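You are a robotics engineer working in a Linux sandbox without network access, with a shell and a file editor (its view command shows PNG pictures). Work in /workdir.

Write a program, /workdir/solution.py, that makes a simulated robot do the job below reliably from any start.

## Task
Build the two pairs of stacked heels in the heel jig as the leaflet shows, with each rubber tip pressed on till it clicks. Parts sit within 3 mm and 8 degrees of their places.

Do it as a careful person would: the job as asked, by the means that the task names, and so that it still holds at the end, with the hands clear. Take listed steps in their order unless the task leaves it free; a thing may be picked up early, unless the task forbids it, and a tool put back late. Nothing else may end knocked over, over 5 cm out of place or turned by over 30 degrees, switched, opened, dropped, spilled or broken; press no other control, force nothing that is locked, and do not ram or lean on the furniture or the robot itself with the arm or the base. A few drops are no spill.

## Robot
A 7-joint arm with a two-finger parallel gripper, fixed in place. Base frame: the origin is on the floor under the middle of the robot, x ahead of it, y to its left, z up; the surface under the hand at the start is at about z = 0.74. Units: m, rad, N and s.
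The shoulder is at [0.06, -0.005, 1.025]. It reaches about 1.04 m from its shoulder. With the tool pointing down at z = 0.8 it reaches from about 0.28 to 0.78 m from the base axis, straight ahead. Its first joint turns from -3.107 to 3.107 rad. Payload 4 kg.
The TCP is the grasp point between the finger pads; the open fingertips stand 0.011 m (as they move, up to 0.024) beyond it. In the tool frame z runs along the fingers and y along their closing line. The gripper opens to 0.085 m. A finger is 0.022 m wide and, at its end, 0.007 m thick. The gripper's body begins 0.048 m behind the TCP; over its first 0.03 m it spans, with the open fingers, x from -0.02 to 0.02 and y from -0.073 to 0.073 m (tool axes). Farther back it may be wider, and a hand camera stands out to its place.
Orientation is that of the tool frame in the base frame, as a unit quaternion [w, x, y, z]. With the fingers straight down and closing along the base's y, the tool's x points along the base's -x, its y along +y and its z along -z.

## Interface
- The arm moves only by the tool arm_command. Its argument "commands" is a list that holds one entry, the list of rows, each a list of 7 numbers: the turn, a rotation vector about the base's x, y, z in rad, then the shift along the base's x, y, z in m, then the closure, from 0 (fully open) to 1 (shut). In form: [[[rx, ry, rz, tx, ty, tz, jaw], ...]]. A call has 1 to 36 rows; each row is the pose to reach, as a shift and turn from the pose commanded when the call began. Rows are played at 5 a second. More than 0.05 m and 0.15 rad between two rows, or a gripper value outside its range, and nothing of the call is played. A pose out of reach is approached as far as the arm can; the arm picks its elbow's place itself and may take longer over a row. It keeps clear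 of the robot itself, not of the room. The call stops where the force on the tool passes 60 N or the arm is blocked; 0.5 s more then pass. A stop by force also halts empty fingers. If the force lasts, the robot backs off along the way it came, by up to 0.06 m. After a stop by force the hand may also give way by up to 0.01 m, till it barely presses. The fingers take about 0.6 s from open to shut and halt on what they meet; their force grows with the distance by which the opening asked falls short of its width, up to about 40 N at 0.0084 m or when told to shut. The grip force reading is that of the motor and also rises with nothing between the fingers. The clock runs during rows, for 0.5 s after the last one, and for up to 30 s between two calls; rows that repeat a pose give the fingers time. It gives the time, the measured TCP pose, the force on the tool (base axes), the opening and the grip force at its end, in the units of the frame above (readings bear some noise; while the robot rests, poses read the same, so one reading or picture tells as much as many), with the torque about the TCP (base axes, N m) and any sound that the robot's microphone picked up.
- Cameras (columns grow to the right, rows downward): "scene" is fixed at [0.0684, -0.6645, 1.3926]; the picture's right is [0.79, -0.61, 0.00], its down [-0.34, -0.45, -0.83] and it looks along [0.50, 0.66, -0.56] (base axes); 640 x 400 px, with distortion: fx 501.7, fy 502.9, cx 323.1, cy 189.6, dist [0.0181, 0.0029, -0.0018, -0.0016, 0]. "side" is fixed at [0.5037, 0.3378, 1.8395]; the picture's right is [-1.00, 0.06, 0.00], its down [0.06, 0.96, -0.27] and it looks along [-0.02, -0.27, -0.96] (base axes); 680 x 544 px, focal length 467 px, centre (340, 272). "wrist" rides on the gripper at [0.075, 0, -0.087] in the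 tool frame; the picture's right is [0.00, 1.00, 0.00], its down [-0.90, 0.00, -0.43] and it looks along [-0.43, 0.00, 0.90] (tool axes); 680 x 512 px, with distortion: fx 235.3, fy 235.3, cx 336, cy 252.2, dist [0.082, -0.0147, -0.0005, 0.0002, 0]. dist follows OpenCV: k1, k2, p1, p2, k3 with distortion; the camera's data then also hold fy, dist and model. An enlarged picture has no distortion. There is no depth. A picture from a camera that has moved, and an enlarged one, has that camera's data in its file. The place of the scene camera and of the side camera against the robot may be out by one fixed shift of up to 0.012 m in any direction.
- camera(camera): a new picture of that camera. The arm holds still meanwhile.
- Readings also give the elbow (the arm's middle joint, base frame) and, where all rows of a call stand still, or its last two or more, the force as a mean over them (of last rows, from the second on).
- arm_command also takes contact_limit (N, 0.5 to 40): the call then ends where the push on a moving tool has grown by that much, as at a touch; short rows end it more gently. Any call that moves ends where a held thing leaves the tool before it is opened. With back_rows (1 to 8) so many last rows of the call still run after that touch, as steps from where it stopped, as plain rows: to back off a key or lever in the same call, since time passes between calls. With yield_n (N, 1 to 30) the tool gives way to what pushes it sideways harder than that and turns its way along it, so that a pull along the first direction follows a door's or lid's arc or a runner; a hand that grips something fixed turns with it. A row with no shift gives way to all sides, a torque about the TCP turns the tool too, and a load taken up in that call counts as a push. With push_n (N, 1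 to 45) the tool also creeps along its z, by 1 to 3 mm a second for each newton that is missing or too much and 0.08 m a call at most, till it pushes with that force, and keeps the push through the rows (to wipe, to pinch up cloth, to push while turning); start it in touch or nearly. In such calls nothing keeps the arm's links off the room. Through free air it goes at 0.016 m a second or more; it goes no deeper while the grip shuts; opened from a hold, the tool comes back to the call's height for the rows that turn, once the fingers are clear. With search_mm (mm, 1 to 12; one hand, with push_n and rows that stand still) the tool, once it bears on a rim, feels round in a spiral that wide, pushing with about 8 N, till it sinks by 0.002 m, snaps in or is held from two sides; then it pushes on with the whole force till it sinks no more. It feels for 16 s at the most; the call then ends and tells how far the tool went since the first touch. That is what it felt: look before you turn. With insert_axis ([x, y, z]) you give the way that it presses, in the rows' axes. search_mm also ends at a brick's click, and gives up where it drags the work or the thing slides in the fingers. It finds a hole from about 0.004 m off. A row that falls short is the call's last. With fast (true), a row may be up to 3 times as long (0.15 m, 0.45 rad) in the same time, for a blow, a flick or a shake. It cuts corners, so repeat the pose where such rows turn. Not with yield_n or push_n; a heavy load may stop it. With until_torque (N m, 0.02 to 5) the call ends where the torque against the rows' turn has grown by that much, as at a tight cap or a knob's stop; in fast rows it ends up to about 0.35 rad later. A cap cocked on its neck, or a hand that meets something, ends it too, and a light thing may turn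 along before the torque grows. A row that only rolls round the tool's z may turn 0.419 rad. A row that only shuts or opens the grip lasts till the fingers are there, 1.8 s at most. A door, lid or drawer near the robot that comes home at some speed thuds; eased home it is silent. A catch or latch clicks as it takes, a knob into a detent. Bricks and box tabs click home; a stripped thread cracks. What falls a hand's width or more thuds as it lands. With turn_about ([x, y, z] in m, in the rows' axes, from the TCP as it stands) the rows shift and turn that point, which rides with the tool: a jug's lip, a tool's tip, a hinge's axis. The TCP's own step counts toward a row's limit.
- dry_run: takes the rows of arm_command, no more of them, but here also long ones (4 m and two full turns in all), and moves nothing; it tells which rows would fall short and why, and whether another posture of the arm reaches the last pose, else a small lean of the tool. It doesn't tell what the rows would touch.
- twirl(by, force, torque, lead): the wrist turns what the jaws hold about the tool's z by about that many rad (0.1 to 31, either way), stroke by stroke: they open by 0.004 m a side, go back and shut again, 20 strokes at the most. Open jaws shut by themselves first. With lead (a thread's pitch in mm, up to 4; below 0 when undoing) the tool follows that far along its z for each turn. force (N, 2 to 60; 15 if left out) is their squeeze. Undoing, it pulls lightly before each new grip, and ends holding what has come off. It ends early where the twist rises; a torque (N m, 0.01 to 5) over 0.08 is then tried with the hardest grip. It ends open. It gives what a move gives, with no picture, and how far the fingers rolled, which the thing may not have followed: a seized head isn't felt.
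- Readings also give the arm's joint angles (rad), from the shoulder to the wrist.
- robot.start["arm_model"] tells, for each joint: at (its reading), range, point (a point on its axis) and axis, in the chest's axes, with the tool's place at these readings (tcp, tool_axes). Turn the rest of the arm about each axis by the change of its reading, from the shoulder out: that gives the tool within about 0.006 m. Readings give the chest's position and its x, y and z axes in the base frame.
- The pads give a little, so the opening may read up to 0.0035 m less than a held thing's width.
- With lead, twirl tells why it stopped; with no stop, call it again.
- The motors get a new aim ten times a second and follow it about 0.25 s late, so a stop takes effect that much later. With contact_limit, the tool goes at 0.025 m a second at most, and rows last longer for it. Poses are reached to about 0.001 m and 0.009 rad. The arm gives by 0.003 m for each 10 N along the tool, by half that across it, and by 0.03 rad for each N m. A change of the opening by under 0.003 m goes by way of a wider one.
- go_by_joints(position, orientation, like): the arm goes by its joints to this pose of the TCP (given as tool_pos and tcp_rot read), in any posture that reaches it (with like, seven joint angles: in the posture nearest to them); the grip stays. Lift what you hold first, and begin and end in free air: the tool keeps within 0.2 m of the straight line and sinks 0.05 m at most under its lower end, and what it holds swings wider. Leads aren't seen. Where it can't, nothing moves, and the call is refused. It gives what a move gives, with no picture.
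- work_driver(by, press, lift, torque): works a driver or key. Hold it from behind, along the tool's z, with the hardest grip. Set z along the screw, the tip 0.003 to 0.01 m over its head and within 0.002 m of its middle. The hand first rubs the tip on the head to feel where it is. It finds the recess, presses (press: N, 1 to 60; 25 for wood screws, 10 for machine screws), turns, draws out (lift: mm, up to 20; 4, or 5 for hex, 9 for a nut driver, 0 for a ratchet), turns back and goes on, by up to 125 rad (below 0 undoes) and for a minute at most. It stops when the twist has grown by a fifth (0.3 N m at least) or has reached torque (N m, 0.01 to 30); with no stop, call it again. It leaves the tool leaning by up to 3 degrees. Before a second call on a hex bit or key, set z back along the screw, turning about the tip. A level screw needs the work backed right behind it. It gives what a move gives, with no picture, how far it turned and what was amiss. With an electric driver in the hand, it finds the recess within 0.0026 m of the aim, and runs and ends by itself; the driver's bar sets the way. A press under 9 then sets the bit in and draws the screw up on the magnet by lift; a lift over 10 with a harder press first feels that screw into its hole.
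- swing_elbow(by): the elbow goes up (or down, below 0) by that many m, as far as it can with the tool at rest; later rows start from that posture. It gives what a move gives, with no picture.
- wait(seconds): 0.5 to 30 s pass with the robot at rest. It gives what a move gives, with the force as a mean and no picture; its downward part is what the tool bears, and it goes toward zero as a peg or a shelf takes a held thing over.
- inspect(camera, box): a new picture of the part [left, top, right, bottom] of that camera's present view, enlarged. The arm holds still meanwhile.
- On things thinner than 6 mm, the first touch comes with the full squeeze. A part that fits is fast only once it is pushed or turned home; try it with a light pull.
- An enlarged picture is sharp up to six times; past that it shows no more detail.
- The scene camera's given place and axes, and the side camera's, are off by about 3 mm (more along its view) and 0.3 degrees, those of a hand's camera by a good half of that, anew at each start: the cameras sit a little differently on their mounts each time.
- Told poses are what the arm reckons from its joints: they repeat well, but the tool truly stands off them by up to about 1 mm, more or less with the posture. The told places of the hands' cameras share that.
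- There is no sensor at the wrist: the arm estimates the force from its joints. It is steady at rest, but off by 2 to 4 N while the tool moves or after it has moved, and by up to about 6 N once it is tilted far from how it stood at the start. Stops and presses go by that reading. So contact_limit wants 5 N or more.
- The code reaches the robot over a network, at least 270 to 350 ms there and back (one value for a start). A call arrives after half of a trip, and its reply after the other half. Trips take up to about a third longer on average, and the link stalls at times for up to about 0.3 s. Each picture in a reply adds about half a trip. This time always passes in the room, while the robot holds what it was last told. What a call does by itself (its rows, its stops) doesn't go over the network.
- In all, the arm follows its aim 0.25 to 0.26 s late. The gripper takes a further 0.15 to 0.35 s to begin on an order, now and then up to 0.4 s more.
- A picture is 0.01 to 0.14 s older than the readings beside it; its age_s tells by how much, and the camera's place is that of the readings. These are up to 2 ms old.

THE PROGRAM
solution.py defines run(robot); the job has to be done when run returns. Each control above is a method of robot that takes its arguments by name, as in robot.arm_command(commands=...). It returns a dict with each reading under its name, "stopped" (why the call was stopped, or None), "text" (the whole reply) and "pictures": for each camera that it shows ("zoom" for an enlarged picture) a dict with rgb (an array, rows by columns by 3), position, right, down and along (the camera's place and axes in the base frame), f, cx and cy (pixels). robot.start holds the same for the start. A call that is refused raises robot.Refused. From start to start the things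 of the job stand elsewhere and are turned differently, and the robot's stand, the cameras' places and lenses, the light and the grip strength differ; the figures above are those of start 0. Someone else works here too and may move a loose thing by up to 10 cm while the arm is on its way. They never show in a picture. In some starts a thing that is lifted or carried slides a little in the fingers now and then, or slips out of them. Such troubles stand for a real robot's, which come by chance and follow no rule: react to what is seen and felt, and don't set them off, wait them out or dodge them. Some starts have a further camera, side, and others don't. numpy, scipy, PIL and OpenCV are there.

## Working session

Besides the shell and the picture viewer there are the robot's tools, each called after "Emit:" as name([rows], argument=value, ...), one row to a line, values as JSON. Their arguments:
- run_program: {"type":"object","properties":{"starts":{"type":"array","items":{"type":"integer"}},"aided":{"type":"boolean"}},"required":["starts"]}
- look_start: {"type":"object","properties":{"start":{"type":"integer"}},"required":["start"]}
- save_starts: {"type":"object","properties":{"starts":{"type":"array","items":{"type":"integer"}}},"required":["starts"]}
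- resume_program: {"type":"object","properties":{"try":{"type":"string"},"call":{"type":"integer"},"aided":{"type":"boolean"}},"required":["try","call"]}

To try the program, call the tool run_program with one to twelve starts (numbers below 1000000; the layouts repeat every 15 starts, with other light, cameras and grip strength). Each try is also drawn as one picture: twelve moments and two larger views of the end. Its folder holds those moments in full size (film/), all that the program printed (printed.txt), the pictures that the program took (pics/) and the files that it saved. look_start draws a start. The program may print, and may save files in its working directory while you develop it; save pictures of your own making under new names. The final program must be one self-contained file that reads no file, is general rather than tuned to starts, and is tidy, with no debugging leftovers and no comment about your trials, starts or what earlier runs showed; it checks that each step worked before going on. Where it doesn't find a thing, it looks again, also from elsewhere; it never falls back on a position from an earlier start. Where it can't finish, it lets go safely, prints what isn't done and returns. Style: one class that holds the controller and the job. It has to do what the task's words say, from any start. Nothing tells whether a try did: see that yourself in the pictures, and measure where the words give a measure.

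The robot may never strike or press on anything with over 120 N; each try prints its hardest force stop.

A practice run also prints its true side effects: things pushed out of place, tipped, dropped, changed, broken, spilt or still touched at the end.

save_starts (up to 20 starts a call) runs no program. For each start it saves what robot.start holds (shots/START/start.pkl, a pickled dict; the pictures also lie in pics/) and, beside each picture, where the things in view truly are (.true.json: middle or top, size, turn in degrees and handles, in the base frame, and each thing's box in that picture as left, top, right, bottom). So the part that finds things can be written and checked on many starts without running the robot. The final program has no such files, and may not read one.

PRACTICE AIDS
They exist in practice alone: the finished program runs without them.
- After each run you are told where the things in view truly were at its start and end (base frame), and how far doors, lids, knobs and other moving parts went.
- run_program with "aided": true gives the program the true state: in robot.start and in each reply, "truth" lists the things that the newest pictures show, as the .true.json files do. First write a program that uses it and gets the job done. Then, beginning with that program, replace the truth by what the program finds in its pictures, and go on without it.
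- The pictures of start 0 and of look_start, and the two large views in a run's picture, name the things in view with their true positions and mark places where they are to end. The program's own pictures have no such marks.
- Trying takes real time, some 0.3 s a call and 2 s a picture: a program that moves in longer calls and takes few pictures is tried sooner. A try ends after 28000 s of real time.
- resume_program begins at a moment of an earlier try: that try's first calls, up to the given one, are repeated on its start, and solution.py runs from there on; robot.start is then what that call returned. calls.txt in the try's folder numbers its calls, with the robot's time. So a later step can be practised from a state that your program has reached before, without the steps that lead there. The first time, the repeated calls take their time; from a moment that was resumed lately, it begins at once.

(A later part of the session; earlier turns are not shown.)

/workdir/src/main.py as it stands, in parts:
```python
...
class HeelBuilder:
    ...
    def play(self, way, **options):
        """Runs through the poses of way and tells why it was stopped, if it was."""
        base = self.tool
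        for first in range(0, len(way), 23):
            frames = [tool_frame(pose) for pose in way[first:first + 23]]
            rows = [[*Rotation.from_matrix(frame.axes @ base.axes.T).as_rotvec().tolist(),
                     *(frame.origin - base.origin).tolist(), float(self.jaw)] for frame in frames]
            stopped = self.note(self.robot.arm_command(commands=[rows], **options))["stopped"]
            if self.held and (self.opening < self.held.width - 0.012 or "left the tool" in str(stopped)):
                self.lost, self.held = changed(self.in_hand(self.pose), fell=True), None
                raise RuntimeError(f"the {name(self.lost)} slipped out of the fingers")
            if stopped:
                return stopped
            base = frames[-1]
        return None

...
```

```bash
cd /workdir; for s in 14 8 6 1; do echo "=== $s"; grep -n -E "DROP|PRINT|>> take_in|<< best_fallen|>> unwind" runs/012_start$s/log.txt | cut -c1-170 | tail -42; done
```

```text
=== 14
106:DROP red core near [0.5809 0.086  0.8077] jig frame [-0.1259 -0.003   0.0676]
108:PRINT Setback: the red core slipped out of the fingers
122:<< best_fallen cpu 13.1 [red [0.584  0.0875 0.7513] yaw -89.3 z [ 0.013 -0.024  1.   ] sc 0.87 sh 0.70 me 0.86]
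130:<< best_fallen cpu 6.0 [red [0.5836 0.0856 0.7519] yaw -90.1 z [0.012 0.018 1.   ] sc 0.87 sh 0.76 me 0.86]
131:>> take_in [red [0.5836 0.0856 0.7519] yaw -90.1 z [0.012 0.018 1.   ] sc 0.87 sh 0.76 me 0.86]
197:PRINT Setback: the orange lift is not where it was
221:DROP orange lift near [ 0.5819 -0.0815  0.8425] jig frame [ 0.0416 -0.002   0.1024]
223:PRINT Setback: the orange lift slipped out of the fingers
237:<< best_fallen cpu 15.9 [orange [ 0.4681 -0.0987  0.7482] yaw -100.7 z [ 0.018 -0.004 -1.   ] sc 0.93 sh 0.79 me 0.92]
245:<< best_fallen cpu 5.8 [orange [ 0.4679 -0.0985  0.7482] yaw -100.7 z [ 0.    -0.006 -1.   ] sc 0.94 sh 0.96 me 0.94]
246:>> take_in [orange [ 0.4679 -0.0985  0.7482] yaw -100.7 z [ 0.    -0.006 -1.   ] sc 0.94 sh 0.96 me 0.94]
261:PRINT Setback: there is no room beside the orange lift
272:PRINT Setback: there is no room beside the orange lift
283:PRINT Setback: there is no room beside the orange lift
313:<< best_fallen cpu 15.1 [orange [0.4415 0.038  0.7483] yaw 85.4 z [-0.001  0.006 -1.   ] sc 0.94 sh 0.90 me 0.93]
321:<< best_fallen cpu 6.6 [orange [0.4415 0.038  0.7482] yaw 85.4 z [-0.008  0.001 -1.   ] sc 0.95 sh 0.96 me 0.94]
322:>> take_in [orange [0.4415 0.038  0.7482] yaw 85.4 z [-0.008  0.001 -1.   ] sc 0.95 sh 0.96 me 0.94]
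357:<< best_fallen cpu 14.3 [orange [0.4569 0.1166 0.748 ] yaw 151.9 z [-0.007 -0.008 -1.   ] sc 0.94 sh 0.93 me 0.94]
365:<< best_fallen cpu 6.0 [orange [0.4567 0.1164 0.7483] yaw 151.9 z [-0.008 -0.008 -1.   ] sc 0.95 sh 0.88 me 0.95]
366:>> take_in [orange [0.4567 0.1164 0.7483] yaw 151.9 z [-0.008 -0.008 -1.   ] sc 0.95 sh 0.88 me 0.95]
400:<< best_fallen cpu 15.8 [orange [0.452  0.1235 0.7482] yaw 176.9 z [ 0.011 -0.01  -1.   ] sc 0.93 sh 0.85 me 0.93]
408:<< best_fallen cpu 6.3 [orange [0.452  0.1231 0.7479] yaw 177.0 z [ 0.014  0.002 -1.   ] sc 0.94 sh 0.86 me 0.94]
409:>> take_in [orange [0.452  0.1231 0.7479] yaw 177.0 z [ 0.014  0.002 -1.   ] sc 0.94 sh 0.86 me 0.94]
458:PRINT Setback: a orange part was not found
463:PRINT Not done: heel 1 from the left lacks its cream lift, brown lift, rubber tip.
464:PRINT Not done: heel 2 from the left lacks its cream lift, brown lift, rubber tip.
465:PRINT Not done: heel 3 from the left lacks its orange lift, grey lift, rubber tip.
466:PRINT Not done: heel 4 from the left lacks its orange lift, grey lift, rubber tip.
=== 8
545:<< best_fallen cpu 6.7 [grey [ 0.4862 -0.3489  0.7482] yaw -99.9 z [-0.004 -0.001 -1.   ] sc 0.70 sh 0.76 me 0.70]
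546:>> take_in [grey [ 0.4862 -0.3489  0.7482] yaw -99.9 z [-0.004 -0.001 -1.   ] sc 0.70 sh 0.76 me 0.70]
580:<< best_fallen cpu 15.4 [grey [ 0.4626 -0.3427  0.7607] yaw -105.7 z [ 0.96  -0.271 -0.075] sc 0.57 sh 0.57 me 0.51]
588:<< best_fallen cpu 6.9 [grey [ 0.4627 -0.3426  0.7605] yaw -105.2 z [ 0.963 -0.261 -0.061] sc 0.62 sh 0.69 me 0.55]
589:>> take_in [grey [ 0.4627 -0.3426  0.7605] yaw -105.2 z [ 0.963 -0.261 -0.061] sc 0.62 sh 0.69 me 0.55]
623:<< best_fallen cpu 14.3 [grey [ 0.45   -0.327   0.7395] yaw -129.2 z [-0.018 -0.002  1.   ] sc 0.79 sh 0.74 me 0.78]
631:<< best_fallen cpu 6.5 [grey [ 0.45   -0.3269  0.7395] yaw -129.4 z [-0.003 -0.012  1.   ] sc 0.81 sh 0.86 me 0.81]
632:>> take_in [grey [ 0.45   -0.3269  0.7395] yaw -129.4 z [-0.003 -0.012  1.   ] sc 0.81 sh 0.86 me 0.81]
703:DROP rubber tip near [ 0.5004 -0.1333  0.8289] jig frame [ 0.0434 -0.0835  0.0889]
705:PRINT Setback: the rubber tip slipped out of the fingers
719:<< best_fallen cpu 13.8 [rubber [ 0.495  -0.1334  0.7392] yaw -100.7 z [-0.02   0.003  1.   ] sc 0.88 sh 0.88 me 0.88]
727:<< best_fallen cpu 6.3 [rubber [ 0.495  -0.1333  0.7398] yaw -100.7 z [-0.01  -0.006  1.   ] sc 0.91 sh 0.91 me 0.91]
728:>> take_in [rubber [ 0.495  -0.1333  0.7398] yaw -100.7 z [-0.01  -0.006  1.   ] sc 0.91 sh 0.91 me 0.91]
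751:DROP rubber tip near [ 0.583  -0.0477  0.8428] jig frame [-0.0423 -0.0009  0.1028]
753:PRINT Setback: the rubber tip slipped out of the fingers
767:<< best_fallen cpu 13.7 [rubber [ 0.5796 -0.0479  0.806 ] yaw -90.1 z [-0.221  0.006  0.975] sc 0.83 sh 0.87 me 0.80]
775:<< best_fallen cpu 6.2 [rubber [ 0.5795 -0.0478  0.8062] yaw -89.9 z [-0.204 -0.003  0.979] sc 0.85 sh 0.84 me 0.85]
776:>> take_in [rubber [ 0.5795 -0.0478  0.8062] yaw -89.9 z [-0.204 -0.003  0.979] sc 0.85 sh 0.84 me 0.85]
800:>> take_in [rubber [ 0.4686 -0.0299  0.74  ] yaw -93.0 z [-0. -0.  1.] sc 0.84 sh 0.91 me 0.85]
841:DROP rubber tip near [0.5291 0.0359 0.843 ] jig frame [-0.1258 -0.0549  0.103 ]
843:PRINT Setback: the rubber tip slipped out of the fingers
857:<< best_fallen cpu 14.0 [rubber [0.4933 0.0367 0.7392] yaw -90.3 z [-0.024 -0.006  1.   ] sc 0.88 sh 0.90 me 0.88]
865:<< best_fallen cpu 6.4 [rubber [0.4932 0.0367 0.7397] yaw -90.2 z [-0.011 -0.     1.   ] sc 0.90 sh 0.90 me 0.90]
866:>> take_in [rubber [0.4932 0.0367 0.7397] yaw -90.2 z [-0.011 -0.     1.   ] sc 0.90 sh 0.90 me 0.90]
914:DROP rubber tip near [0.5824 0.0359 0.8539] jig frame [-0.1258 -0.0016  0.1139]
916:PRINT Setback: the rubber tip slipped out of the fingers
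930:<< best_fallen cpu 14.8 [rubber [0.4972 0.0498 0.7474] yaw -126.6 z [ 0.024 -0.013 -1.   ] sc 0.94 sh 0.85 me 0.93]
938:<< best_fallen cpu 6.2 [rubber [0.4972 0.0496 0.7478] yaw -126.8 z [ 0.     0.007 -1.   ] sc 0.95 sh 0.87 me 0.95]
939:>> take_in [rubber [0.4972 0.0496 0.7478] yaw -126.8 z [ 0.     0.007 -1.   ] sc 0.95 sh 0.87 me 0.95]
955:PRINT Setback: there is no room beside the rubber tip
960:PRINT Setback: the rubber tip cannot be grasped
965:PRINT Setback: the rubber tip cannot be grasped
970:PRINT Setback: the rubber tip cannot be grasped
975:PRINT Setback: the rubber tip cannot be grasped
980:PRINT Setback: the rubber tip cannot be grasped
985:PRINT Setback: the rubber tip cannot be grasped
990:PRINT Setback: the rubber tip cannot be grasped
995:PRINT Setback: the rubber tip cannot be grasped
1000:PRINT Setback: the rubber tip cannot be grasped
1005:PRINT Setback: the rubber tip cannot be grasped
1013:PRINT Not done: heel 1 from the left lacks its rubber tip.
1014:PRINT Not done: heel 4 from the left lacks its rubber tip.
=== 6
564:PRINT Setback: the fingers did not close on the cream lift
578:<< best_fallen cpu 15.7 [cream [0.5363 0.3262 0.7396] yaw 80.8 z [-0.012 -0.005  1.   ] sc 0.79 sh 0.74 me 0.74]
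586:<< best_fallen cpu 6.8 [cream [0.5362 0.326  0.7396] yaw 81.0 z [-0.005 -0.005  1.   ] sc 0.78 sh 0.81 me 0.78]
587:>> take_in [cream [0.5362 0.326  0.7396] yaw 81.0 z [-0.005 -0.005  1.   ] sc 0.78 sh 0.81 me 0.78]
660:DROP brown lift near [0.5283 0.0014 0.8414] jig frame [-0.0416 -0.0559  0.1015]
662:PRINT Setback: the brown lift slipped out of the fingers
676:<< best_fallen cpu 15.0 [brown [ 0.5043 -0.0015  0.7395] yaw -88.9 z [-0.014 -0.01   1.   ] sc 0.90 sh 0.73 me 0.90]
684:<< best_fallen cpu 6.5 [brown [ 0.504  -0.0018  0.7399] yaw -89.9 z [-0.004 -0.011  1.   ] sc 0.92 sh 0.84 me 0.92]
685:>> take_in [brown [ 0.504  -0.0018  0.7399] yaw -89.9 z [-0.004 -0.011  1.   ] sc 0.92 sh 0.84 me 0.92]
736:>> take_in [brown [ 0.4693 -0.0253  0.74  ] yaw -92.9 z [-0.    -0.002  1.   ] sc 0.97 sh 0.93 me 0.00]
780:>> take_in [brown [0.6941 0.2736 0.74  ] yaw -122.1 z [-0.002  0.001  1.   ] sc 0.94 sh 0.69 me 0.00]
796:DROP brown lift near [0.6008 0.1639 0.8535] jig frame [-0.2041  0.0165  0.1136]
798:PRINT Setback: the brown lift slipped out of the fingers
812:<< best_fallen cpu 14.0 [brown [0.6055 0.1699 0.7392] yaw -105.4 z [0.003 0.007 1.   ] sc 0.87 sh 0.84 me 0.87]
820:<< best_fallen cpu 6.8 [brown [0.6053 0.1698 0.7396] yaw -105.5 z [-0.005 -0.006  1.   ] sc 0.92 sh 0.87 me 0.92]
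821:>> take_in [brown [0.6053 0.1698 0.7396] yaw -105.5 z [-0.005 -0.006  1.   ] sc 0.92 sh 0.87 me 0.92]
918:DROP rubber tip near [0.5835 0.0018 0.8419] jig frame [-0.0421 -0.0007  0.102 ]
920:PRINT Setback: the rubber tip slipped out of the fingers
934:<< best_fallen cpu 15.3 [rubber [0.5845 0.0019 0.8028] yaw -89.9 z [-0.006 -0.011  1.   ] sc 0.84 sh 0.75 me 0.82]
942:<< best_fallen cpu 6.5 [rubber [0.5848 0.0016 0.8028] yaw -89.9 z [-0.016 -0.015  1.   ] sc 0.88 sh 0.79 me 0.88]
943:>> take_in [rubber [0.5848 0.0016 0.8028] yaw -89.9 z [-0.016 -0.015  1.   ] sc 0.88 sh 0.79 me 0.88]
967:>> take_in [rubber [0.4689 0.0048 0.7399] yaw -88.7 z [-0.     0.001  1.   ] sc 0.90 sh 0.95 me 0.88]
1007:DROP rubber tip near [0.5826 0.0864 0.8427] jig frame [-0.1266 -0.0017  0.1028]
1009:PRINT Setback: the rubber tip slipped out of the fingers
1023:<< best_fallen cpu 15.7 [rubber [0.5013 0.1011 0.7476] yaw -97.6 z [ 0.034 -0.006 -0.999] sc 0.93 sh 0.87 me 0.92]
1031:<< best_fallen cpu 7.2 [rubber [0.5012 0.1011 0.7477] yaw -97.3 z [-0.009 -0.006 -1.   ] sc 0.96 sh 0.85 me 0.95]
1032:>> take_in [rubber [0.5012 0.1011 0.7477] yaw -97.3 z [-0.009 -0.006 -1.   ] sc 0.96 sh 0.85 me 0.95]
1053:PRINT Setback: the rubber tip slipped out of the fingers
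1067:<< best_fallen cpu 15.7 [rubber [0.4988 0.103  0.7479] yaw -90.3 z [-0.021  0.    -1.   ] sc 0.95 sh 0.92 me 0.95]
1075:<< best_fallen cpu 7.1 [rubber [0.4986 0.1029 0.7479] yaw -90.2 z [-0.002 -0.005 -1.   ] sc 0.97 sh 0.97 me 0.97]
1076:>> take_in [rubber [0.4986 0.1029 0.7479] yaw -90.2 z [-0.002 -0.005 -1.   ] sc 0.97 sh 0.97 me 0.97]
1110:<< best_fallen cpu 15.8 [rubber [0.4937 0.2127 0.7478] yaw -92.8 z [-0.015 -0.006 -1.   ] sc 0.96 sh 0.93 me 0.95]
1118:<< best_fallen cpu 7.1 [rubber [0.4937 0.2128 0.748 ] yaw -92.8 z [-0.008 -0.004 -1.   ] sc 0.97 sh 0.91 me 0.96]
1119:>> take_in [rubber [0.4937 0.2128 0.748 ] yaw -92.8 z [-0.008 -0.004 -1.   ] sc 0.97 sh 0.91 me 0.96]
1134:PRINT Setback: there is no room beside the rubber tip
1163:<< best_fallen cpu 14.9 [rubber [0.4957 0.2397 0.7599] yaw -26.2 z [ 0.442  0.897 -0.017] sc 0.81 sh 0.71 me 0.81]
1171:<< best_fallen cpu 7.8 [rubber [0.496  0.2394 0.76  ] yaw -26.3 z [ 0.443  0.896 -0.031] sc 0.82 sh 0.75 me 0.82]
1172:>> take_in [rubber [0.496  0.2394 0.76  ] yaw -26.3 z [ 0.443  0.896 -0.031] sc 0.82 sh 0.75 me 0.82]
1206:<< best_fallen cpu 13.8 [rubber [0.4934 0.257  0.7396] yaw -58.9 z [-0.032 -0.017  0.999] sc 0.89 sh 0.91 me 0.89]
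1214:<< best_fallen cpu 6.8 [rubber [0.4931 0.2567 0.7399] yaw -59.1 z [-0.007 -0.008  1.   ] sc 0.92 sh 0.87 me 0.92]
1215:>> take_in [rubber [0.4931 0.2567 0.7399] yaw -59.1 z [-0.007 -0.008  1.   ] sc 0.92 sh 0.87 me 0.92]
1251:PRINT All four heels are built, and each tip has clicked.
=== 1
125:PRINT Setback: the black core is not where it was
177:>> take_in [black [0.6561 0.3455 0.7397] yaw 85.6 z [0.    0.001 1.   ] sc 0.76 sh 0.75 me 0.00]
194:DROP black core near [0.5255 0.0174 0.807 ] jig frame [ 0.0428 -0.0578  0.0674]
196:PRINT Setback: the black core slipped out of the fingers
210:<< best_fallen cpu 12.6 [black [0.5138 0.0172 0.7403] yaw -89.5 z [-0.012 -0.004  1.   ] sc 0.89 sh 0.88 me 0.89]
218:<< best_fallen cpu 6.0 [black [0.5129 0.0175 0.7397] yaw -89.3 z [ 0.003 -0.014  1.   ] sc 0.87 sh 0.78 me 0.87]
219:>> take_in [black [0.5129 0.0175 0.7397] yaw -89.3 z [ 0.003 -0.014  1.   ] sc 0.87 sh 0.78 me 0.87]
245:>> take_in [black [0.4691 0.091  0.7396] yaw -76.9 z [-0.  0.  1.] sc 0.91 sh 0.80 me 0.00]
361:DROP cream lift near [0.5809 0.1021 0.8425] jig frame [-0.042  -0.0023  0.1029]
363:PRINT Setback: the cream lift slipped out of the fingers
377:<< best_fallen cpu 14.8 [cream [0.472  0.1193 0.7486] yaw -80.9 z [ 0.02   0.007 -1.   ] sc 0.84 sh 0.87 me 0.84]
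385:<< best_fallen cpu 6.7 [cream [0.4721 0.1191 0.7484] yaw -80.8 z [-0.015  0.003 -1.   ] sc 0.81 sh 0.88 me 0.81]
386:>> take_in [cream [0.4721 0.1191 0.7484] yaw -80.8 z [-0.015  0.003 -1.   ] sc 0.81 sh 0.88 me 0.81]
417:>> unwind
418:PRINT Setback: there is no room to turn the wrist back
479:PRINT Setback: the cream lift is not seen in its place
493:<< best_fallen cpu 13.7 [cream [0.5829 0.1013 0.7922] yaw 90.2 z [-0.009  0.007 -1.   ] sc 0.81 sh 0.84 me 0.78]
501:<< best_fallen cpu 6.7 [cream [0.583  0.1013 0.7923] yaw 90.4 z [-0.005  0.005 -1.   ] sc 0.73 sh 0.73 me 0.73]
502:>> take_in [cream [0.583  0.1013 0.7923] yaw 90.4 z [-0.005  0.005 -1.   ] sc 0.73 sh 0.73 me 0.73]
537:<< best_fallen cpu 14.8 [cream [ 0.5899 -0.2437  0.7399] yaw 162.1 z [-0.004 -0.003  1.   ] sc 0.86 sh 0.88 me 0.86]
545:<< best_fallen cpu 6.8 [cream [ 0.5898 -0.2438  0.7402] yaw 162.4 z [-0.012  0.008  1.   ] sc 0.79 sh 0.83 me 0.79]
546:>> take_in [cream [ 0.5898 -0.2438  0.7402] yaw 162.4 z [-0.012  0.008  1.   ] sc 0.79 sh 0.83 me 0.79]
742:DROP rubber tip near [ 0.5283 -0.0662  0.8421] jig frame [ 0.1264 -0.0549  0.1025]
744:PRINT Setback: the rubber tip slipped out of the fingers
758:<< best_fallen cpu 15.1 [rubber [ 0.4945 -0.0597  0.7399] yaw -98.8 z [-0.005 -0.007  1.   ] sc 0.93 sh 0.98 me 0.93]
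766:<< best_fallen cpu 6.5 [rubber [ 0.4944 -0.0597  0.7402] yaw -98.7 z [-0.004 -0.007  1.   ] sc 0.92 sh 0.89 me 0.92]
767:>> take_in [rubber [ 0.4944 -0.0597  0.7402] yaw -98.7 z [-0.004 -0.007  1.   ] sc 0.92 sh 0.89 me 0.92]
789:DROP rubber tip near [ 0.5818 -0.0661  0.8428] jig frame [ 0.1263 -0.0015  0.1032]
791:PRINT Setback: the rubber tip slipped out of the fingers
805:<< best_fallen cpu 13.8 [rubber [ 0.5839 -0.0656  0.8033] yaw -88.0 z [ 0.003 -0.019  1.   ] sc 0.86 sh 0.81 me 0.62]
813:<< best_fallen cpu 6.3 [rubber [ 0.5839 -0.0655  0.8037] yaw -88.1 z [-0.001 -0.008  1.   ] sc 0.89 sh 0.85 me 0.64]
814:>> take_in [rubber [ 0.5839 -0.0655  0.8037] yaw -88.1 z [-0.001 -0.008  1.   ] sc 0.89 sh 0.85 me 0.64]
838:>> take_in [rubber [ 0.4819 -0.0751  0.7396] yaw -99.4 z [-0.    -0.001  1.   ] sc 0.91 sh 0.88 me 0.64]
893:PRINT All four heels are built, and each tip has clicked.
```

```bash
cd /workdir && f(){ sed -n $2p runs/012_start$1/log.txt | grep -v -E "scan|picture|back_off|take_in cpu|>> best_fallen|>> confirm" | sed -E "s/\([0-9]+, \[[^]]*\]\) //; s/arm_command //" | cut -c1-230; }; f 14 246,425 | grep -v -E "^#.*w 0.085"
```

```text
>> take_in [orange [ 0.4679 -0.0985  0.7482] yaw -100.7 z [ 0.    -0.006 -1.   ] sc 0.94 sh 0.96 me 0.94]
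<< find_fallen cpu 29.4 None
<< seek cpu 29.4 None
>> pick grasp[[orange [ 0.4679 -0.0985  0.7482] yaw -100.7 z [ 0.    -0.006 -1.   ] sc 0.94 sh 0.96 me 0.94] ang 0 tilt 138 m 0.0045 w 0.0485 pose [ 0.4716 -0.0923  0.764   1.3832 -0.0014 -0.7476]]
#122 t=323.2 {} p [0.4746, -0.0758, 0.7975] F [-1.0, -0.7, 1.7] w 0.058 0.1 q [0.47, 0.87, 0.29, 1.78, 0.57, 0.93, 0.7]  
<< confirm cpu 0.1 [orange [ 0.4682 -0.0995  0.7479] yaw -100.5 z [ 0.    -0.008 -1.   ] sc 0.94 sh 0.97 me 0.94]
PRINT Setback: there is no room beside the orange lift
#124 t=325.3 {} p [0.4753, -0.0754, 0.8658] F [-1.4, -1.1, 1.0] w 0.058 0.1 q [0.46, 0.73, 0.28, 1.76, 0.56, 1.07, 0.79]  
#125 t=327.1 {} p [0.4753, -0.0754, 0.8655] F [-1.3, -1.0, 1.4] w 0.0848 0.1 q [0.46, 0.73, 0.28, 1.76, 0.56, 1.07, 0.79]  
>> pick grasp[[orange [ 0.4682 -0.0995  0.7479] yaw -100.5 z [ 0.    -0.008 -1.   ] sc 0.94 sh 0.97 me 0.94] ang 180 tilt 150 m 0.008 w 0.0485 pose [ 0.4699 -0.1037  0.7645 -1.7533  0.0018 -0.5153]]
#126 t=334.3 {} p [0.4683, -0.1095, 0.8568] F [-0.5, 0.3, -3.2] w 0.0648 0.1 q [-0.18, 0.83, 0.59, 1.54, -0.69, 1.48, -0.25]  
#127 t=336.8 {} p [0.4667, -0.1159, 0.8014] F [0.4, 0.5, -3.9] w 0.0648 0.0 q [-0.21, 0.83, 0.64, 1.82, -0.98, 1.21, -0.36]  
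<< confirm cpu 0.1 [orange [ 0.4681 -0.098   0.748 ] yaw -100.7 z [-0.004  0.003 -1.   ] sc 0.88 sh 0.88 me 0.94]
PRINT Setback: there is no room beside the orange lift
#129 t=339.0 {} p [0.4669, -0.1155, 0.8661] F [-0.7, -0.4, -3.4] w 0.0648 0.0 q [-0.16, 0.71, 0.7, 1.78, -0.89, 1.31, -0.47]  
#130 t=341.0 {} p [0.4669, -0.1155, 0.8657] F [-0.5, 0.2, -3.5] w 0.0848 0.2 q [-0.17, 0.71, 0.7, 1.78, -0.89, 1.31, -0.47]  
>> pick grasp[[orange [ 0.4681 -0.098   0.748 ] yaw -100.7 z [-0.004  0.003 -1.   ] sc 0.88 sh 0.88 me 0.94] ang 0 tilt 150 m 0.0045 w 0.0485 pose [ 0.4713 -0.0946  0.7645  1.3846  0.0046 -0.5209]]
#131 t=348.1 {} p [0.4729, -0.0875, 0.8561] F [-1.7, -0.4, 0.7] w 0.058 0.1 q [0.25, 0.74, 0.32, 1.59, 0.2, 1.18, 0.8]  
#132 t=350.5 {} p [0.4745, -0.0826, 0.8012] F [-0.8, 0.8, 2.1] w 0.058 0.0 q [0.32, 0.74, 0.26, 1.85, 0.46, 0.78, 0.91]  
<< confirm cpu 0.1 [orange [ 0.4682 -0.0993  0.7478] yaw -100.6 z [ 0.004 -0.01  -1.   ] sc 0.95 sh 0.97 me 0.94]
PRINT Setback: there is no room beside the orange lift
#134 t=352.6 {} p [0.4738, -0.0828, 0.8651] F [-0.6, 0.8, 1.1] w 0.058 0.2 q [0.33, 0.61, 0.27, 1.82, 0.43, 0.93, 0.99]  
#135 t=354.5 {} p [0.4739, -0.0828, 0.8652] F [-0.7, 0.3, 0.8] w 0.0848 0.0 q [0.33, 0.62, 0.27, 1.82, 0.43, 0.93, 0.99]  
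>> pick grasp[[orange [ 0.4682 -0.0993  0.7478] yaw -100.6 z [ 0.004 -0.01  -1.   ] sc 0.95 sh 0.97 me 0.94] ang 0 tilt 162 m 0.0045 w 0.0485 pose [ 0.4711 -0.0967  0.7641  1.3849 -0.0056 -0.3144]]
#136 t=358.6 {} p [0.4722, -0.0888, 0.8035] F [0.0, -0.1, 0.0] w 0.058 0.1 q [0.14, 0.65, 0.18, 1.91, 0.33, 0.67, 1.13]  
<< confirm cpu 0.1 [orange [ 0.4681 -0.0989  0.7481] yaw -100.7 z [ 0.005 -0.004 -1.   ] sc 0.95 sh 0.98 me 0.94]
#138 t=360.3 {} p [0.4712, -0.0967, 0.7795] F [-0.5, -0.1, 0.8] w 0.058 0.1 q [0.12, 0.7, 0.19, 1.92, 0.34, 0.6, 1.12]  
#139 t=362.0 {'contact_limit': 7} p [0.4709, -0.0959, 0.7644] F [-0.3, 0.3, 1.0] w 0.058 0.1 q [0.12, 0.73, 0.19, 1.94, 0.35, 0.55, 1.1]  
#140 t=364.0 {} p [0.471, -0.0956, 0.7649] F [-0.2, 1.4, 1.0] w 0.0488 37.6 q [0.12, 0.73, 0.19, 1.94, 0.34, 0.55, 1.11]  
<< pick cpu 0.1 [orange [ 0.0014 -0.0025  0.0172] yaw -180.0 z [ 0.296 -0.001  0.955] sc 0.95 sh 0.98 me 0.94]
>> set_aside
#141 t=371.2 {} p [0.4586, 0.0286, 0.9009] F [0.6, 2.4, -0.3] w 0.0488 37.5 q [1.35, 0.51, 1.12, 2.47, -0.91, -0.12, 0.04]  
#142 t=375.4 {} p [0.4509, 0.101, 0.8054] F [-0.9, -2.0, 1.6] w 0.0488 38.0 q [1.39, 1.91, 1.66, 1.35, -0.58, 1.65, -1.58]  
#143 t=377.5 {'contact_limit': 5} p [0.452, 0.1023, 0.7822] F [-1.3, -1.8, 1.2] w 0.0488 37.6 q [1.39, 1.9, 1.57, 1.31, -0.55, 1.63, -1.66]  
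#144 t=379.4 {} p [0.4519, 0.1022, 0.7819] F [-1.1, -1.7, 1.3] w 0.0652 0.0 q [1.39, 1.91, 1.57, 1.31, -0.55, 1.63, -1.67]  
#145 t=380.7 {} p [0.4516, 0.1022, 0.8227] F [-1.4, -2.7, 1.6] w 0.0652 0.1 q [1.4, 1.84, 1.6, 1.36, -0.49, 1.61, -1.61]  
<< set_aside cpu 1.2 None
>> seek
>> find_fallen orange [0.4542 0.0852 0.7798]
#146 t=385.6 {} p [0.3751, -0.058, 0.9156] F [-0.1, 0.9, 0.5] w 0.0652 0.1 q [0.68, 0.33, 1.1, 2.12, -0.38, 0.9, 0.62]  
#148 t=389.0 {} p [0.3902, 0.0718, 0.9454] F [0.7, 1.2, -0.2] w 0.0652 0.1 q [1.14, 0.19, 1.09, 2.11, -0.24, 0.85, 0.3]  
#150 t=392.2 {} p [0.3204, 0.1779, 0.9158] F [-0.2, 1.2, -0.2] w 0.0652 0.1 q [1.37, 0.27, 0.95, 2.13, -0.28, 0.87, 0.22]  
<< best_fallen cpu 15.1 [orange [0.4415 0.038  0.7483] yaw 85.4 z [-0.001  0.006 -1.   ] sc 0.94 sh 0.90 me 0.93]
#152 t=411.3 {} p [0.3451, -0.095, 0.919] F [-0.3, 1.4, 0.1] w 0.0652 0.0 q [0.65, 0.28, 1.2, 2.18, -0.34, 0.89, 0.62]  
#154 t=414.4 {} p [0.3734, 0.032, 0.9503] F [-0.9, 0.9, -1.7] w 0.0652 0.0 q [1.17, 0.11, 1.19, 2.16, -0.15, 0.85, 0.22]  
#156 t=418.1 {} p [0.3178, 0.1458, 0.9197] F [-0.5, 0.7, -0.5] w 0.0652 0.1 q [1.36, 0.22, 1.01, 2.18, -0.23, 0.87, 0.15]  
<< best_fallen cpu 6.6 [orange [0.4415 0.038  0.7482] yaw 85.4 z [-0.008  0.001 -1.   ] sc 0.95 sh 0.96 me 0.94]
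>> take_in [orange [0.4415 0.038  0.7482] yaw 85.4 z [-0.008  0.001 -1.   ] sc 0.95 sh 0.96 me 0.94]
<< find_fallen cpu 29.3 None
<< seek cpu 29.3 None
>> pick grasp[[orange [0.4415 0.038  0.7482] yaw 85.4 z [-0.008  0.001 -1.   ] sc 0.95 sh 0.96 me 0.94] ang 270 tilt 162 m 0.008 w 0.0465 pose [ 0.4501  0.0373  0.7647 -0.0805  0.0007 -0.3136]]
#158 t=434.2 {} p [0.4572, 0.0363, 0.8039] F [-0.8, 0.8, -0.7] w 0.0624 0.1 q [0.56, 0.88, 0.84, 1.7, -0.63, 1.22, 0.45]  
<< confirm cpu 0.0 [orange [0.4418 0.038  0.7485] yaw 85.5 z [ 0.002 -0.001 -1.   ] sc 0.97 sh 0.98 me 0.94]
#160 t=435.9 {} p [0.45, 0.0374, 0.7812] F [-0.8, -0.5, -0.5] w 0.0624 0.0 q [0.56, 0.91, 0.82, 1.74, -0.66, 1.14, 0.47]  
#161 t=437.7 {'contact_limit': 7} p [0.4504, 0.0377, 0.7644] F [0.2, -0.2, 0.2] w 0.0624 0.1 q [0.55, 0.94, 0.79, 1.74, -0.68, 1.11, 0.48]  
#162 t=439.5 {} p [0.4506, 0.0377, 0.7646] F [0.2, 0.4, -0.1] w 0.0468 37.7 q [0.55, 0.94, 0.79, 1.74, -0.68, 1.11, 0.48]  
<< pick cpu 0.1 [orange [-0.0035  0.      0.018 ] yaw -90.0 z [ 0.301 -0.001  0.954] sc 0.97 sh 0.98 me 0.94]
>> set_aside
#163 t=446.7 {} p [0.4472, 0.0588, 0.8298] F [-1.6, -2.5, -5.7] w 0.0468 37.5 q [-1.19, 1.41, -0.88, 1.88, -0.35, 0.83, 2.34]  
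#164 t=447.9 {} p [0.4476, 0.0587, 0.814] F [-0.9, -1.8, -5.5] w 0.0468 37.8 q [-1.18, 1.44, -0.86, 1.86, -0.34, 0.82, 2.35]  
#165 t=449.9 {'contact_limit': 5} p [0.4474, 0.0587, 0.7906] F [-0.6, -2.8, -5.9] w 0.0468 37.6 q [-1.17, 1.48, -0.83, 1.84, -0.33, 0.82, 2.39]  
#166 t=451.7 {} p [0.4474, 0.0587, 0.7909] F [-0.8, -2.6, -5.6] w 0.0628 0.1 q [-1.17, 1.48, -0.83, 1.84, -0.33, 0.82, 2.39]  
#167 t=453.2 {} p [0.4471, 0.0588, 0.8308] F [-1.4, -1.6, -6.9] w 0.0628 0.0 q [-1.18, 1.4, -0.87, 1.88, -0.36, 0.83, 2.34]  
<< set_aside cpu 0.7 None
>> seek
>> find_fallen orange [0.45   0.0753 0.7832]
#168 t=458.6 {} p [0.3686, -0.0659, 0.916] F [-0.5, 0.1, -0.3] w 0.0628 0.0 q [-0.3, 0.2, -0.11, 2.11, 0.04, 0.83, 0.13]  
#170 t=461.9 {} p [0.385, 0.0624, 0.9452] F [0.4, 1.4, -1.6] w 0.0628 0.0 q [-0.06, 0.13, -0.27, 2.1, 0.04, 0.82, -0.02]  
#172 t=465.1 {} p [0.3188, 0.1724, 0.9159] F [0.9, 1.0, -0.2] w 0.0628 0.0 q [0.23, 0.22, -0.42, 2.11, 0.12, 0.83, -0.27]  
<< best_fallen cpu 14.3 [orange [0.4569 0.1166 0.748 ] yaw 151.9 z [-0.007 -0.008 -1.   ] sc 0.94 sh 0.93 me 0.94]
#174 t=483.3 {} p [0.3873, -0.0338, 0.9196] F [-0.5, 1.0, -0.1] w 0.0628 0.1 q [-0.24, 0.23, -0.15, 2.06, 0.03, 0.86, 0.11]  
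#176 t=486.5 {} p [0.3917, 0.0958, 0.9495] F [-0.9, 0.5, -0.4] w 0.0628 0.0 q [0.01, 0.16, -0.31, 2.04, 0.08, 0.85, -0.06]  
#178 t=490.2 {} p [0.3166, 0.1987, 0.9191] F [-0.5, 0.5, -0.3] w 0.0628 0.0 q [0.28, 0.24, -0.45, 2.07, 0.14, 0.86, -0.26]  
<< best_fallen cpu 6.0 [orange [0.4567 0.1164 0.7483] yaw 151.9 z [-0.008 -0.008 -1.   ] sc 0.95 sh 0.88 me 0.95]
>> take_in [orange [0.4567 0.1164 0.7483] yaw 151.9 z [-0.008 -0.008 -1.   ] sc 0.95 sh 0.88 me 0.95]
<< find_fallen cpu 26.2 None
<< seek cpu 26.2 None
>> pick grasp[[orange [0.4567 0.1164 0.7483] yaw 151.9 z [-0.008 -0.008 -1.   ] sc 0.95 sh 0.88 me 0.95] ang 270 tilt 150 m 0.008 w 0.0465 pose [ 0.4613  0.1249  0.7651  1.0817  0.003  -0.5343]]
#180 t=504.0 {} p [0.4674, 0.1362, 0.8024] F [-0.4, -0.5, 0.1] w 0.0628 0.2 q [0.32, 0.94, -0.35, 1.43, 0.53, 1.36, 0.22]  
<< confirm cpu 0.0 [orange [0.4568 0.1164 0.7483] yaw 151.9 z [-0.001 -0.001 -1.   ] sc 0.97 sh 0.98 me 0.95]
#182 t=505.8 {} p [0.4618, 0.1254, 0.7809] F [-0.9, 0.5, 1.4] w 0.0628 0.1 q [0.31, 0.95, -0.34, 1.49, 0.55, 1.28, 0.19]  
#183 t=507.4 {'contact_limit': 7} p [0.4606, 0.1241, 0.7646] F [-0.3, 0.3, 0.8] w 0.0628 0.1 q [0.31, 0.98, -0.34, 1.5, 0.55, 1.25, 0.18]  
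#184 t=509.7 {} p [0.4608, 0.1248, 0.7651] F [-0.7, -1.4, 0.3] w 0.0468 37.9 q [0.3, 0.97, -0.34, 1.5, 0.55, 1.25, 0.19]  
<< pick cpu 0.1 [orange [0.0003 0.     0.0193] yaw -89.9 z [0.496 0.004 0.868] sc 0.97 sh 0.98 me 0.95]
>> set_aside
#185 t=515.4 {} p [0.4482, 0.0705, 0.8098] F [-1.6, -4.0, -5.2] w 0.0468 37.8 q [-1.32, 1.82, -1.31, 1.84, 0.45, 0.85, 1.62]  
#186 t=517.4 {'contact_limit': 5} p [0.4481, 0.0717, 0.7864] F [-0.7, -2.7, -6.3] w 0.0468 38.0 q [-1.32, 1.86, -1.28, 1.82, 0.48, 0.86, 1.65]  
#187 t=519.2 {} p [0.4479, 0.0718, 0.7864] F [-0.4, -2.8, -5.5] w 0.0628 0.1 q [-1.32, 1.86, -1.28, 1.81, 0.47, 0.86, 1.65]  
#188 t=520.6 {} p [0.4481, 0.072, 0.8256] F [0.0, -1.4, -6.3] w 0.0628 0.1 q [-1.31, 1.79, -1.32, 1.86, 0.43, 0.84, 1.6]  
<< set_aside cpu 0.6 None
>> seek
>> find_fallen orange [0.4503 0.0904 0.7824]
#189 t=525.5 {} p [0.3738, -0.0533, 0.9161] F [-0.2, 1.2, 0.4] w 0.0628 0.0 q [-0.75, 0.28, -0.71, 2.08, 0.25, 0.86, -0.11]  
#191 t=528.7 {} p [0.3855, 0.0747, 0.9462] F [0.7, -0.2, -0.9] w 0.0628 0.1 q [-0.54, 0.21, -0.87, 2.07, 0.22, 0.84, -0.22]  
#193 t=531.9 {} p [0.3156, 0.1827, 0.9157] F [0.0, 0.0, -0.6] w 0.0628 0.0 q [-0.13, 0.33, -0.93, 2.09, 0.35, 0.88, -0.52]  
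<< best_fallen cpu 15.8 [orange [0.452  0.1235 0.7482] yaw 176.9 z [ 0.011 -0.01  -1.   ] sc 0.93 sh 0.85 me 0.93]
#195 t=551.5 {} p [0.386, -0.0288, 0.9188] F [-0.4, 0.9, -0.5] w 0.0628 0.1 q [-0.7, 0.31, -0.76, 2.05, 0.28, 0.89, -0.15]  
#197 t=554.8 {} p [0.3891, 0.1016, 0.9506] F [-0.2, 0.0, -0.8] w 0.0628 0.0 q [-0.48, 0.24, -0.92, 2.04, 0.26, 0.87, -0.26]  
#199 t=558.5 {} p [0.3107, 0.2029, 0.9196] F [-0.7, 0.4, -0.1] w 0.0628 0.0 q [-0.07, 0.35, -0.94, 2.06, 0.35, 0.9, -0.5]  
<< best_fallen cpu 6.3 [orange [0.452  0.1231 0.7479] yaw 177.0 z [ 0.014  0.002 -1.   ] sc 0.94 sh 0.86 me 0.94]
>> take_in [orange [0.452  0.1231 0.7479] yaw 177.0 z [ 0.014  0.002 -1.   ] sc 0.94 sh 0.86 me 0.94]
<< find_fallen cpu 28.6 None
<< seek cpu 28.6 None
>> pick grasp[[orange [0.452  0.1231 0.7479] yaw 177.0 z [ 0.014  0.002 -1.   ] sc 0.94 sh 0.86 me 0.94] ang 270 tilt 162 m 0.0045 w 0.0465 pose [ 0.4522  0.1315  0.7645  1.5164 -0.014  -0.3022]]
#201 t=573.5 {} p [0.4525, 0.1391, 0.8034] F [-0.4, 1.5, 0.5] w 0.056 0.1 q [0.01, 0.88, -0.84, 1.79, 0.95, 1.17, 0.21]  
<< confirm cpu 0.0 [orange [0.4523 0.1231 0.7481] yaw 176.9 z [-0.001  0.001 -1.   ] sc 0.97 sh 0.98 me 0.94]
#203 t=575.2 {} p [0.4533, 0.1311, 0.7797] F [0.4, 0.6, 0.3] w 0.056 0.0 q [0.01, 0.92, -0.81, 1.8, 0.97, 1.13, 0.19]  
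#204 t=576.8 {'contact_limit': 7} p [0.4521, 0.132, 0.7651] F [0.6, 0.6, 1.6] w 0.056 0.0 q [0.02, 0.95, -0.79, 1.8, 1.0, 1.11, 0.18]  
```

```bash
cd /workdir && f(){ sed -n $2p runs/012_start$1/log.txt | grep -v -E "scan|picture|back_off|take_in cpu|>> best_fallen|>> confirm" | sed -E "s/\([0-9]+, \[[^]]*\]\) //; s/arm_command //" | cut -c1-230; }; f 1 386,546 | grep -v -E "^#.*w 0.085"; f 1 412,420
```

```text
>> take_in [cream [0.4721 0.1191 0.7484] yaw -80.8 z [-0.015  0.003 -1.   ] sc 0.81 sh 0.88 me 0.81]
<< find_fallen cpu 27.3 None
<< seek cpu 27.3 None
>> pick grasp[[cream [0.4721 0.1191 0.7484] yaw -80.8 z [-0.015  0.003 -1.   ] sc 0.81 sh 0.88 me 0.81] ang 180 tilt 150 m 0.008 w 0.0485 pose [ 0.4755  0.1155  0.7649 -1.4138 -0.0148 -0.5291]]
#198 t=472.6 {} p [0.4789, 0.1027, 0.8022] F [-1.6, -0.3, -0.8] w 0.0645 0.1 q [-0.38, 0.79, -0.4, 1.83, -0.35, 0.74, -1.06]  
<< confirm cpu 0.0 [cream [0.4714 0.1199 0.7475] yaw -80.9 z [-0.001  0.01  -1.   ] sc 0.76 sh 0.86 me 0.81]
#200 t=474.4 {} p [0.4735, 0.1162, 0.7802] F [-0.7, 0.3, 1.5] w 0.0645 0.1 q [-0.36, 0.83, -0.41, 1.88, -0.37, 0.63, -1.04]  
#201 t=476.2 {'contact_limit': 7} p [0.4747, 0.1166, 0.7637] F [-3.2, -0.6, -1.6] w 0.0645 0.1 q [-0.36, 0.87, -0.41, 1.87, -0.37, 0.61, -1.02]  
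#202 t=478.2 {} p [0.4748, 0.1165, 0.7641] F [-2.9, -1.2, -0.6] w 0.0489 33.9 q [-0.36, 0.87, -0.41, 1.87, -0.37, 0.61, -1.02]  
<< pick cpu 0.1 [cream [0.005  0.0025 0.0163] yaw 0.1 z [ 0.498 -0.     0.867] sc 0.76 sh 0.86 me 0.81]
>> set_aside
#203 t=484.0 {} p [0.4458, 0.0976, 0.8] F [-0.9, 0.2, -2.0] w 0.0489 34.1 q [2.04, 1.9, 1.1, 2.44, 0.45, -0.23, -2.57]  
#204 t=486.0 {'contact_limit': 5} p [0.4458, 0.0976, 0.7771] F [0.9, -1.9, -1.2] w 0.0489 33.7 q [2.06, 1.94, 1.03, 2.4, 0.4, -0.19, -2.6]  
#205 t=487.8 {} p [0.4448, 0.0982, 0.7774] F [-0.5, -1.1, -0.4] w 0.0651 0.0 q [2.06, 1.94, 1.03, 2.4, 0.4, -0.18, -2.6]  
#206 t=489.3 {} p [0.4448, 0.0975, 0.8174] F [-0.5, -1.0, -2.0] w 0.0651 0.0 q [2.03, 1.87, 1.14, 2.47, 0.44, -0.25, -2.52]  
<< set_aside cpu 0.3 None
>> seek
>> find_fallen cream [0.4607 0.0892 0.7784]
<< find_fallen cpu 1.2 None
<< seek cpu 1.2 None
>> seek
>> survey
>> unwind
PRINT Setback: there is no room to turn the wrist back
#207 t=493.5 {} p [0.4457, 0.0987, 0.864] F [-1.7, -0.1, -2.4] w 0.0651 0.0 q [1.98, 1.73, 1.25, 2.54, 0.34, -0.29, -2.24]  
>> seek
>> survey
<< survey cpu 5.3 front -0.22799999999999987 wall 0.20100000000000007 n 9
   [rubber [0.5191 0.5219 0.7396] yaw -12.4 z [ 0. -0.  1.] sc 0.93 sh 0.96 me 0.00]
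   [brown [0.5945 0.3994 0.7396] yaw 54.9 z [-0. -0.  1.] sc 0.95 sh 0.98 me 0.00]
   [grey [0.5046 0.3519 0.7396] yaw -89.3 z [ 0. -0.  1.] sc 0.91 sh 0.98 me 0.00]
   [rubber [0.4368 0.178  0.7396] yaw -70.7 z [-0.  0.  1.] sc 0.93 sh 0.98 me 0.00]
   [cream [0.4934 0.0859 0.7396] yaw -147.4 z [-0. -0.  1.] sc 0.59 sh 0.53 me 0.00]
   [rubber [ 0.3872 -0.0689  0.7396] yaw -51.0 z [ 0. -0.  1.] sc 0.93 sh 0.98 me 0.00]
   [rubber [0.4154 0.0091 0.7396] yaw -124.4 z [ 0. -0.  1.] sc 0.94 sh 0.98 me 0.00]
   [grey [ 0.4462 -0.3181  0.7396] yaw -4.9 z [-0.  0.  1.] sc 0.94 sh 0.99 me 0.00]
   [brown [ 0.5017 -0.1593  0.7396] yaw -1.8 z [-0. -0.  1.] sc 0.97 sh 1.00 me 0.00]
<< seek cpu 5.3 None
>> pick grasp[[cream [0.4934 0.0859 0.7396] yaw -147.4 z [-0. -0.  1.] sc 0.59 sh 0.53 me 0.00] ang 180 tilt 0 m 0.008 w 0.0485 pose [0.4921 0.088  0.7625 0.5698 0.     0.    ]]
#219 t=523.1 {} p [0.4915, 0.0881, 0.8029] F [-1.7, -1.2, 0.6] w 0.0645 0.1 q [0.16, 0.64, -0.05, 1.85, 0.05, 0.65, 0.33]  
<< confirm cpu 0.3 [cream [0.4922 0.085  0.7396] yaw -146.4 z [-0. -0.  1.] sc 0.58 sh 0.34 me 0.00]
#221 t=525.1 {} p [0.4913, 0.0873, 0.7777] F [-0.4, -0.3, 0.2] w 0.0645 0.1 q [0.18, 0.69, -0.04, 1.87, 0.06, 0.58, 0.33]  
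#222 t=526.8 {'contact_limit': 7} p [0.4907, 0.087, 0.7618] F [-1.7, -0.4, 1.2] w 0.0645 0.1 q [0.16, 0.72, -0.05, 1.88, 0.06, 0.53, 0.34]  
#223 t=529.1 {} p [0.4908, 0.0871, 0.7623] F [-2.1, -0.9, -0.2] w 0.0491 33.3 q [0.16, 0.72, -0.05, 1.88, 0.06, 0.53, 0.34]  
<< pick cpu 0.3 [cream [-0.0002  0.0025  0.0227] yaw 180.0 z [ 0.007 -0.002 -1.   ] sc 0.58 sh 0.34 me 0.00]
>> fit 1
#224 t=533.6 {} p [0.5809, 0.1022, 0.8408] F [-0.9, -0.1, -1.2] w 0.0491 34.1 q [0.01, 0.76, -0.3, 1.48, 0.25, 0.95, 1.18]  
>> check_hold rec
<< check_hold cpu 0.0 [cream [0.002  0.0025 0.0197] yaw -178.8 z [ 0.045  0.    -0.999] sc 0.58 sh 0.34 me 0.00]
   rims [ 0.2909 -0.1312  0.     -0.    ] 1.0
#226 t=535.4 {} p [0.5809, 0.0988, 0.8339] F [-2.1, -1.8, -2.3] w 0.0491 33.7 q [-0.04, 0.76, -0.33, 1.5, 0.23, 0.91, 1.24]  
#227 t=536.7 {} p [0.5813, 0.099, 0.8275] F [-2.8, -1.3, -0.3] w 0.0491 33.6 q [-0.04, 0.77, -0.33, 1.5, 0.24, 0.9, 1.24]  
#228 t=539.4 {'contact_limit': 9} p [0.5808, 0.1, 0.806] F [-1.6, -1.9, -1.7] w 0.0489 33.4 q [-0.02, 0.81, -0.32, 1.51, 0.25, 0.86, 1.23]  STOP stopped in row 8: the force on the tool changed by as much as was asked; the commande
#229 t=541.2 {} p [0.581, 0.1001, 0.806] F [0.2, -1.2, -2.0] w 0.0651 0.0 q [-0.02, 0.81, -0.32, 1.51, 0.25, 0.86, 1.23]  
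#230 t=542.6 {} p [0.5813, 0.0991, 0.8663] F [-1.9, -0.2, -1.4] w 0.0651 0.1 q [-0.04, 0.72, -0.35, 1.46, 0.22, 1.0, 1.25]  
PRINT Setback: the cream lift is not seen in its place
#232 t=544.2 {} p [0.5811, 0.0992, 0.8659] F [-1.7, -1.0, -1.4] w 0.0651 0.0 q [-0.04, 0.72, -0.35, 1.46, 0.22, 1.0, 1.25]  
>> seek
>> find_fallen cream [0.5832 0.1029 0.7864]
<< best_fallen cpu 13.7 [cream [0.5829 0.1013 0.7922] yaw 90.2 z [-0.009  0.007 -1.   ] sc 0.81 sh 0.84 me 0.78]
<< best_fallen cpu 6.7 [cream [0.583  0.1013 0.7923] yaw 90.4 z [-0.005  0.005 -1.   ] sc 0.73 sh 0.73 me 0.73]
>> take_in [cream [0.583  0.1013 0.7923] yaw 90.4 z [-0.005  0.005 -1.   ] sc 0.73 sh 0.73 me 0.73]
<< find_fallen cpu 26.6 None
<< seek cpu 26.6 None
>> pick grasp[[cream [0.583  0.1013 0.7923] yaw 90.4 z [-0.005  0.005 -1.   ] sc 0.73 sh 0.73 me 0.73] ang 180 tilt 138 m 0.008 w 0.0485 pose [ 0.5805  0.1079  0.8082  1.5791  0.0059 -0.7365]]
#246 t=597.9 {} p [0.5811, 0.1246, 0.8416] F [-3.0, -1.7, -1.0] w 0.0645 0.0 q [0.51, 1.02, -0.12, 1.14, 0.69, 1.49, 0.74]  
<< confirm cpu 0.1 [cream [0.5832 0.1    0.7921] yaw 89.9 z [-0.008 -0.008 -1.   ] sc 0.68 sh 0.84 me 0.73]
#248 t=599.7 {} p [0.581, 0.1066, 0.8233] F [-2.1, -1.3, -2.7] w 0.0645 0.1 q [0.49, 1.04, -0.1, 1.19, 0.7, 1.44, 0.72]  
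#249 t=601.4 {'contact_limit': 7} p [0.5807, 0.1069, 0.808] F [-2.2, -1.7, -2.2] w 0.0645 0.1 q [0.5, 1.07, -0.1, 1.18, 0.7, 1.43, 0.71]  
#250 t=603.4 {} p [0.5809, 0.1074, 0.8082] F [-0.7, -2.5, -1.5] w 0.0483 33.6 q [0.5, 1.07, -0.1, 1.18, 0.7, 1.43, 0.71]  
<< pick cpu 0.1 [cream [0.0056 0.0025 0.0168] yaw 0.0 z [0.677 0.002 0.736] sc 0.68 sh 0.84 me 0.73]
>> set_aside
#251 t=609.4 {} p [0.4953, -0.1381, 0.855] F [-1.8, 1.1, -1.4] w 0.0483 33.5 q [-1.58, 1.1, -1.1, 2.23, -0.23, -0.01, 1.66]  
#252 t=612.8 {} p [0.5942, -0.2441, 0.7989] F [-0.3, -1.2, -0.3] w 0.0483 34.1 q [-1.68, 1.84, -1.26, 1.94, 0.07, -0.14, 1.85]  
#253 t=615.0 {'contact_limit': 5} p [0.594, -0.244, 0.7739] F [1.5, -0.7, -1.5] w 0.0483 33.7 q [-1.69, 1.9, -1.24, 1.91, 0.11, -0.12, 1.87]  
#254 t=616.9 {} p [0.5939, -0.244, 0.7738] F [-0.4, 0.3, -0.4] w 0.064 0.1 q [-1.69, 1.91, -1.24, 1.91, 0.12, -0.13, 1.87]  
#255 t=618.3 {} p [0.594, -0.2439, 0.8142] F [0.0, -1.8, -1.6] w 0.064 0.0 q [-1.68, 1.81, -1.26, 1.97, 0.07, -0.17, 1.81]  
<< set_aside cpu 0.5 None
>> seek
>> find_fallen cream [ 0.6117 -0.2429  0.7757]
#256 t=623.7 {} p [0.4635, -0.3113, 0.9154] F [-3.6, -2.2, 0.0] w 0.064 0.1 q [-0.29, 0.64, 0.62, 1.5, -0.39, 1.13, 0.32]  
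#258 t=627.0 {} p [0.5512, -0.2159, 0.9448] F [-3.4, 0.1, -0.8] w 0.064 0.0 q [-0.08, 0.58, 0.55, 1.47, -0.35, 1.08, 0.28]  
#260 t=630.4 {} p [0.5599, -0.0891, 0.9155] F [-2.7, -0.5, -0.8] w 0.064 0.1 q [0.12, 0.61, 0.49, 1.5, -0.3, 1.1, 0.27]  
<< best_fallen cpu 14.8 [cream [ 0.5899 -0.2437  0.7399] yaw 162.1 z [-0.004 -0.003  1.   ] sc 0.86 sh 0.88 me 0.86]
#262 t=649.2 {} p [0.4423, -0.3078, 0.9198] F [-2.6, -1.0, -2.4] w 0.064 0.1 q [-0.29, 0.6, 0.64, 1.57, -0.38, 1.11, 0.34]  
#264 t=652.6 {} p [0.5303, -0.2135, 0.9502] F [-2.3, -1.2, -2.1] w 0.064 0.0 q [-0.07, 0.53, 0.56, 1.53, -0.33, 1.06, 0.28]  
#266 t=656.5 {} p [0.5407, -0.0868, 0.9201] F [-2.3, -2.0, -1.4] w 0.064 0.0 q [0.12, 0.57, 0.48, 1.56, -0.29, 1.09, 0.26]  
<< best_fallen cpu 6.8 [cream [ 0.5898 -0.2438  0.7402] yaw 162.4 z [-0.012  0.008  1.   ] sc 0.79 sh 0.83 me 0.79]
>> take_in [cream [ 0.5898 -0.2438  0.7402] yaw 162.4 z [-0.012  0.008  1.   ] sc 0.79 sh 0.83 me 0.79]
>> find_fallen cream [0.4607 0.0892 0.7784]
<< find_fallen cpu 1.2 None
<< seek cpu 1.2 None
>> seek
>> survey
>> unwind
PRINT Setback: there is no room to turn the wrist back
#207 t=493.5 {} p [0.4457, 0.0987, 0.864] F [-1.7, -0.1, -2.4] w 0.0651 0.0 q [1.98, 1.73, 1.25, 2.54, 0.34, -0.29, -2.24]  
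```

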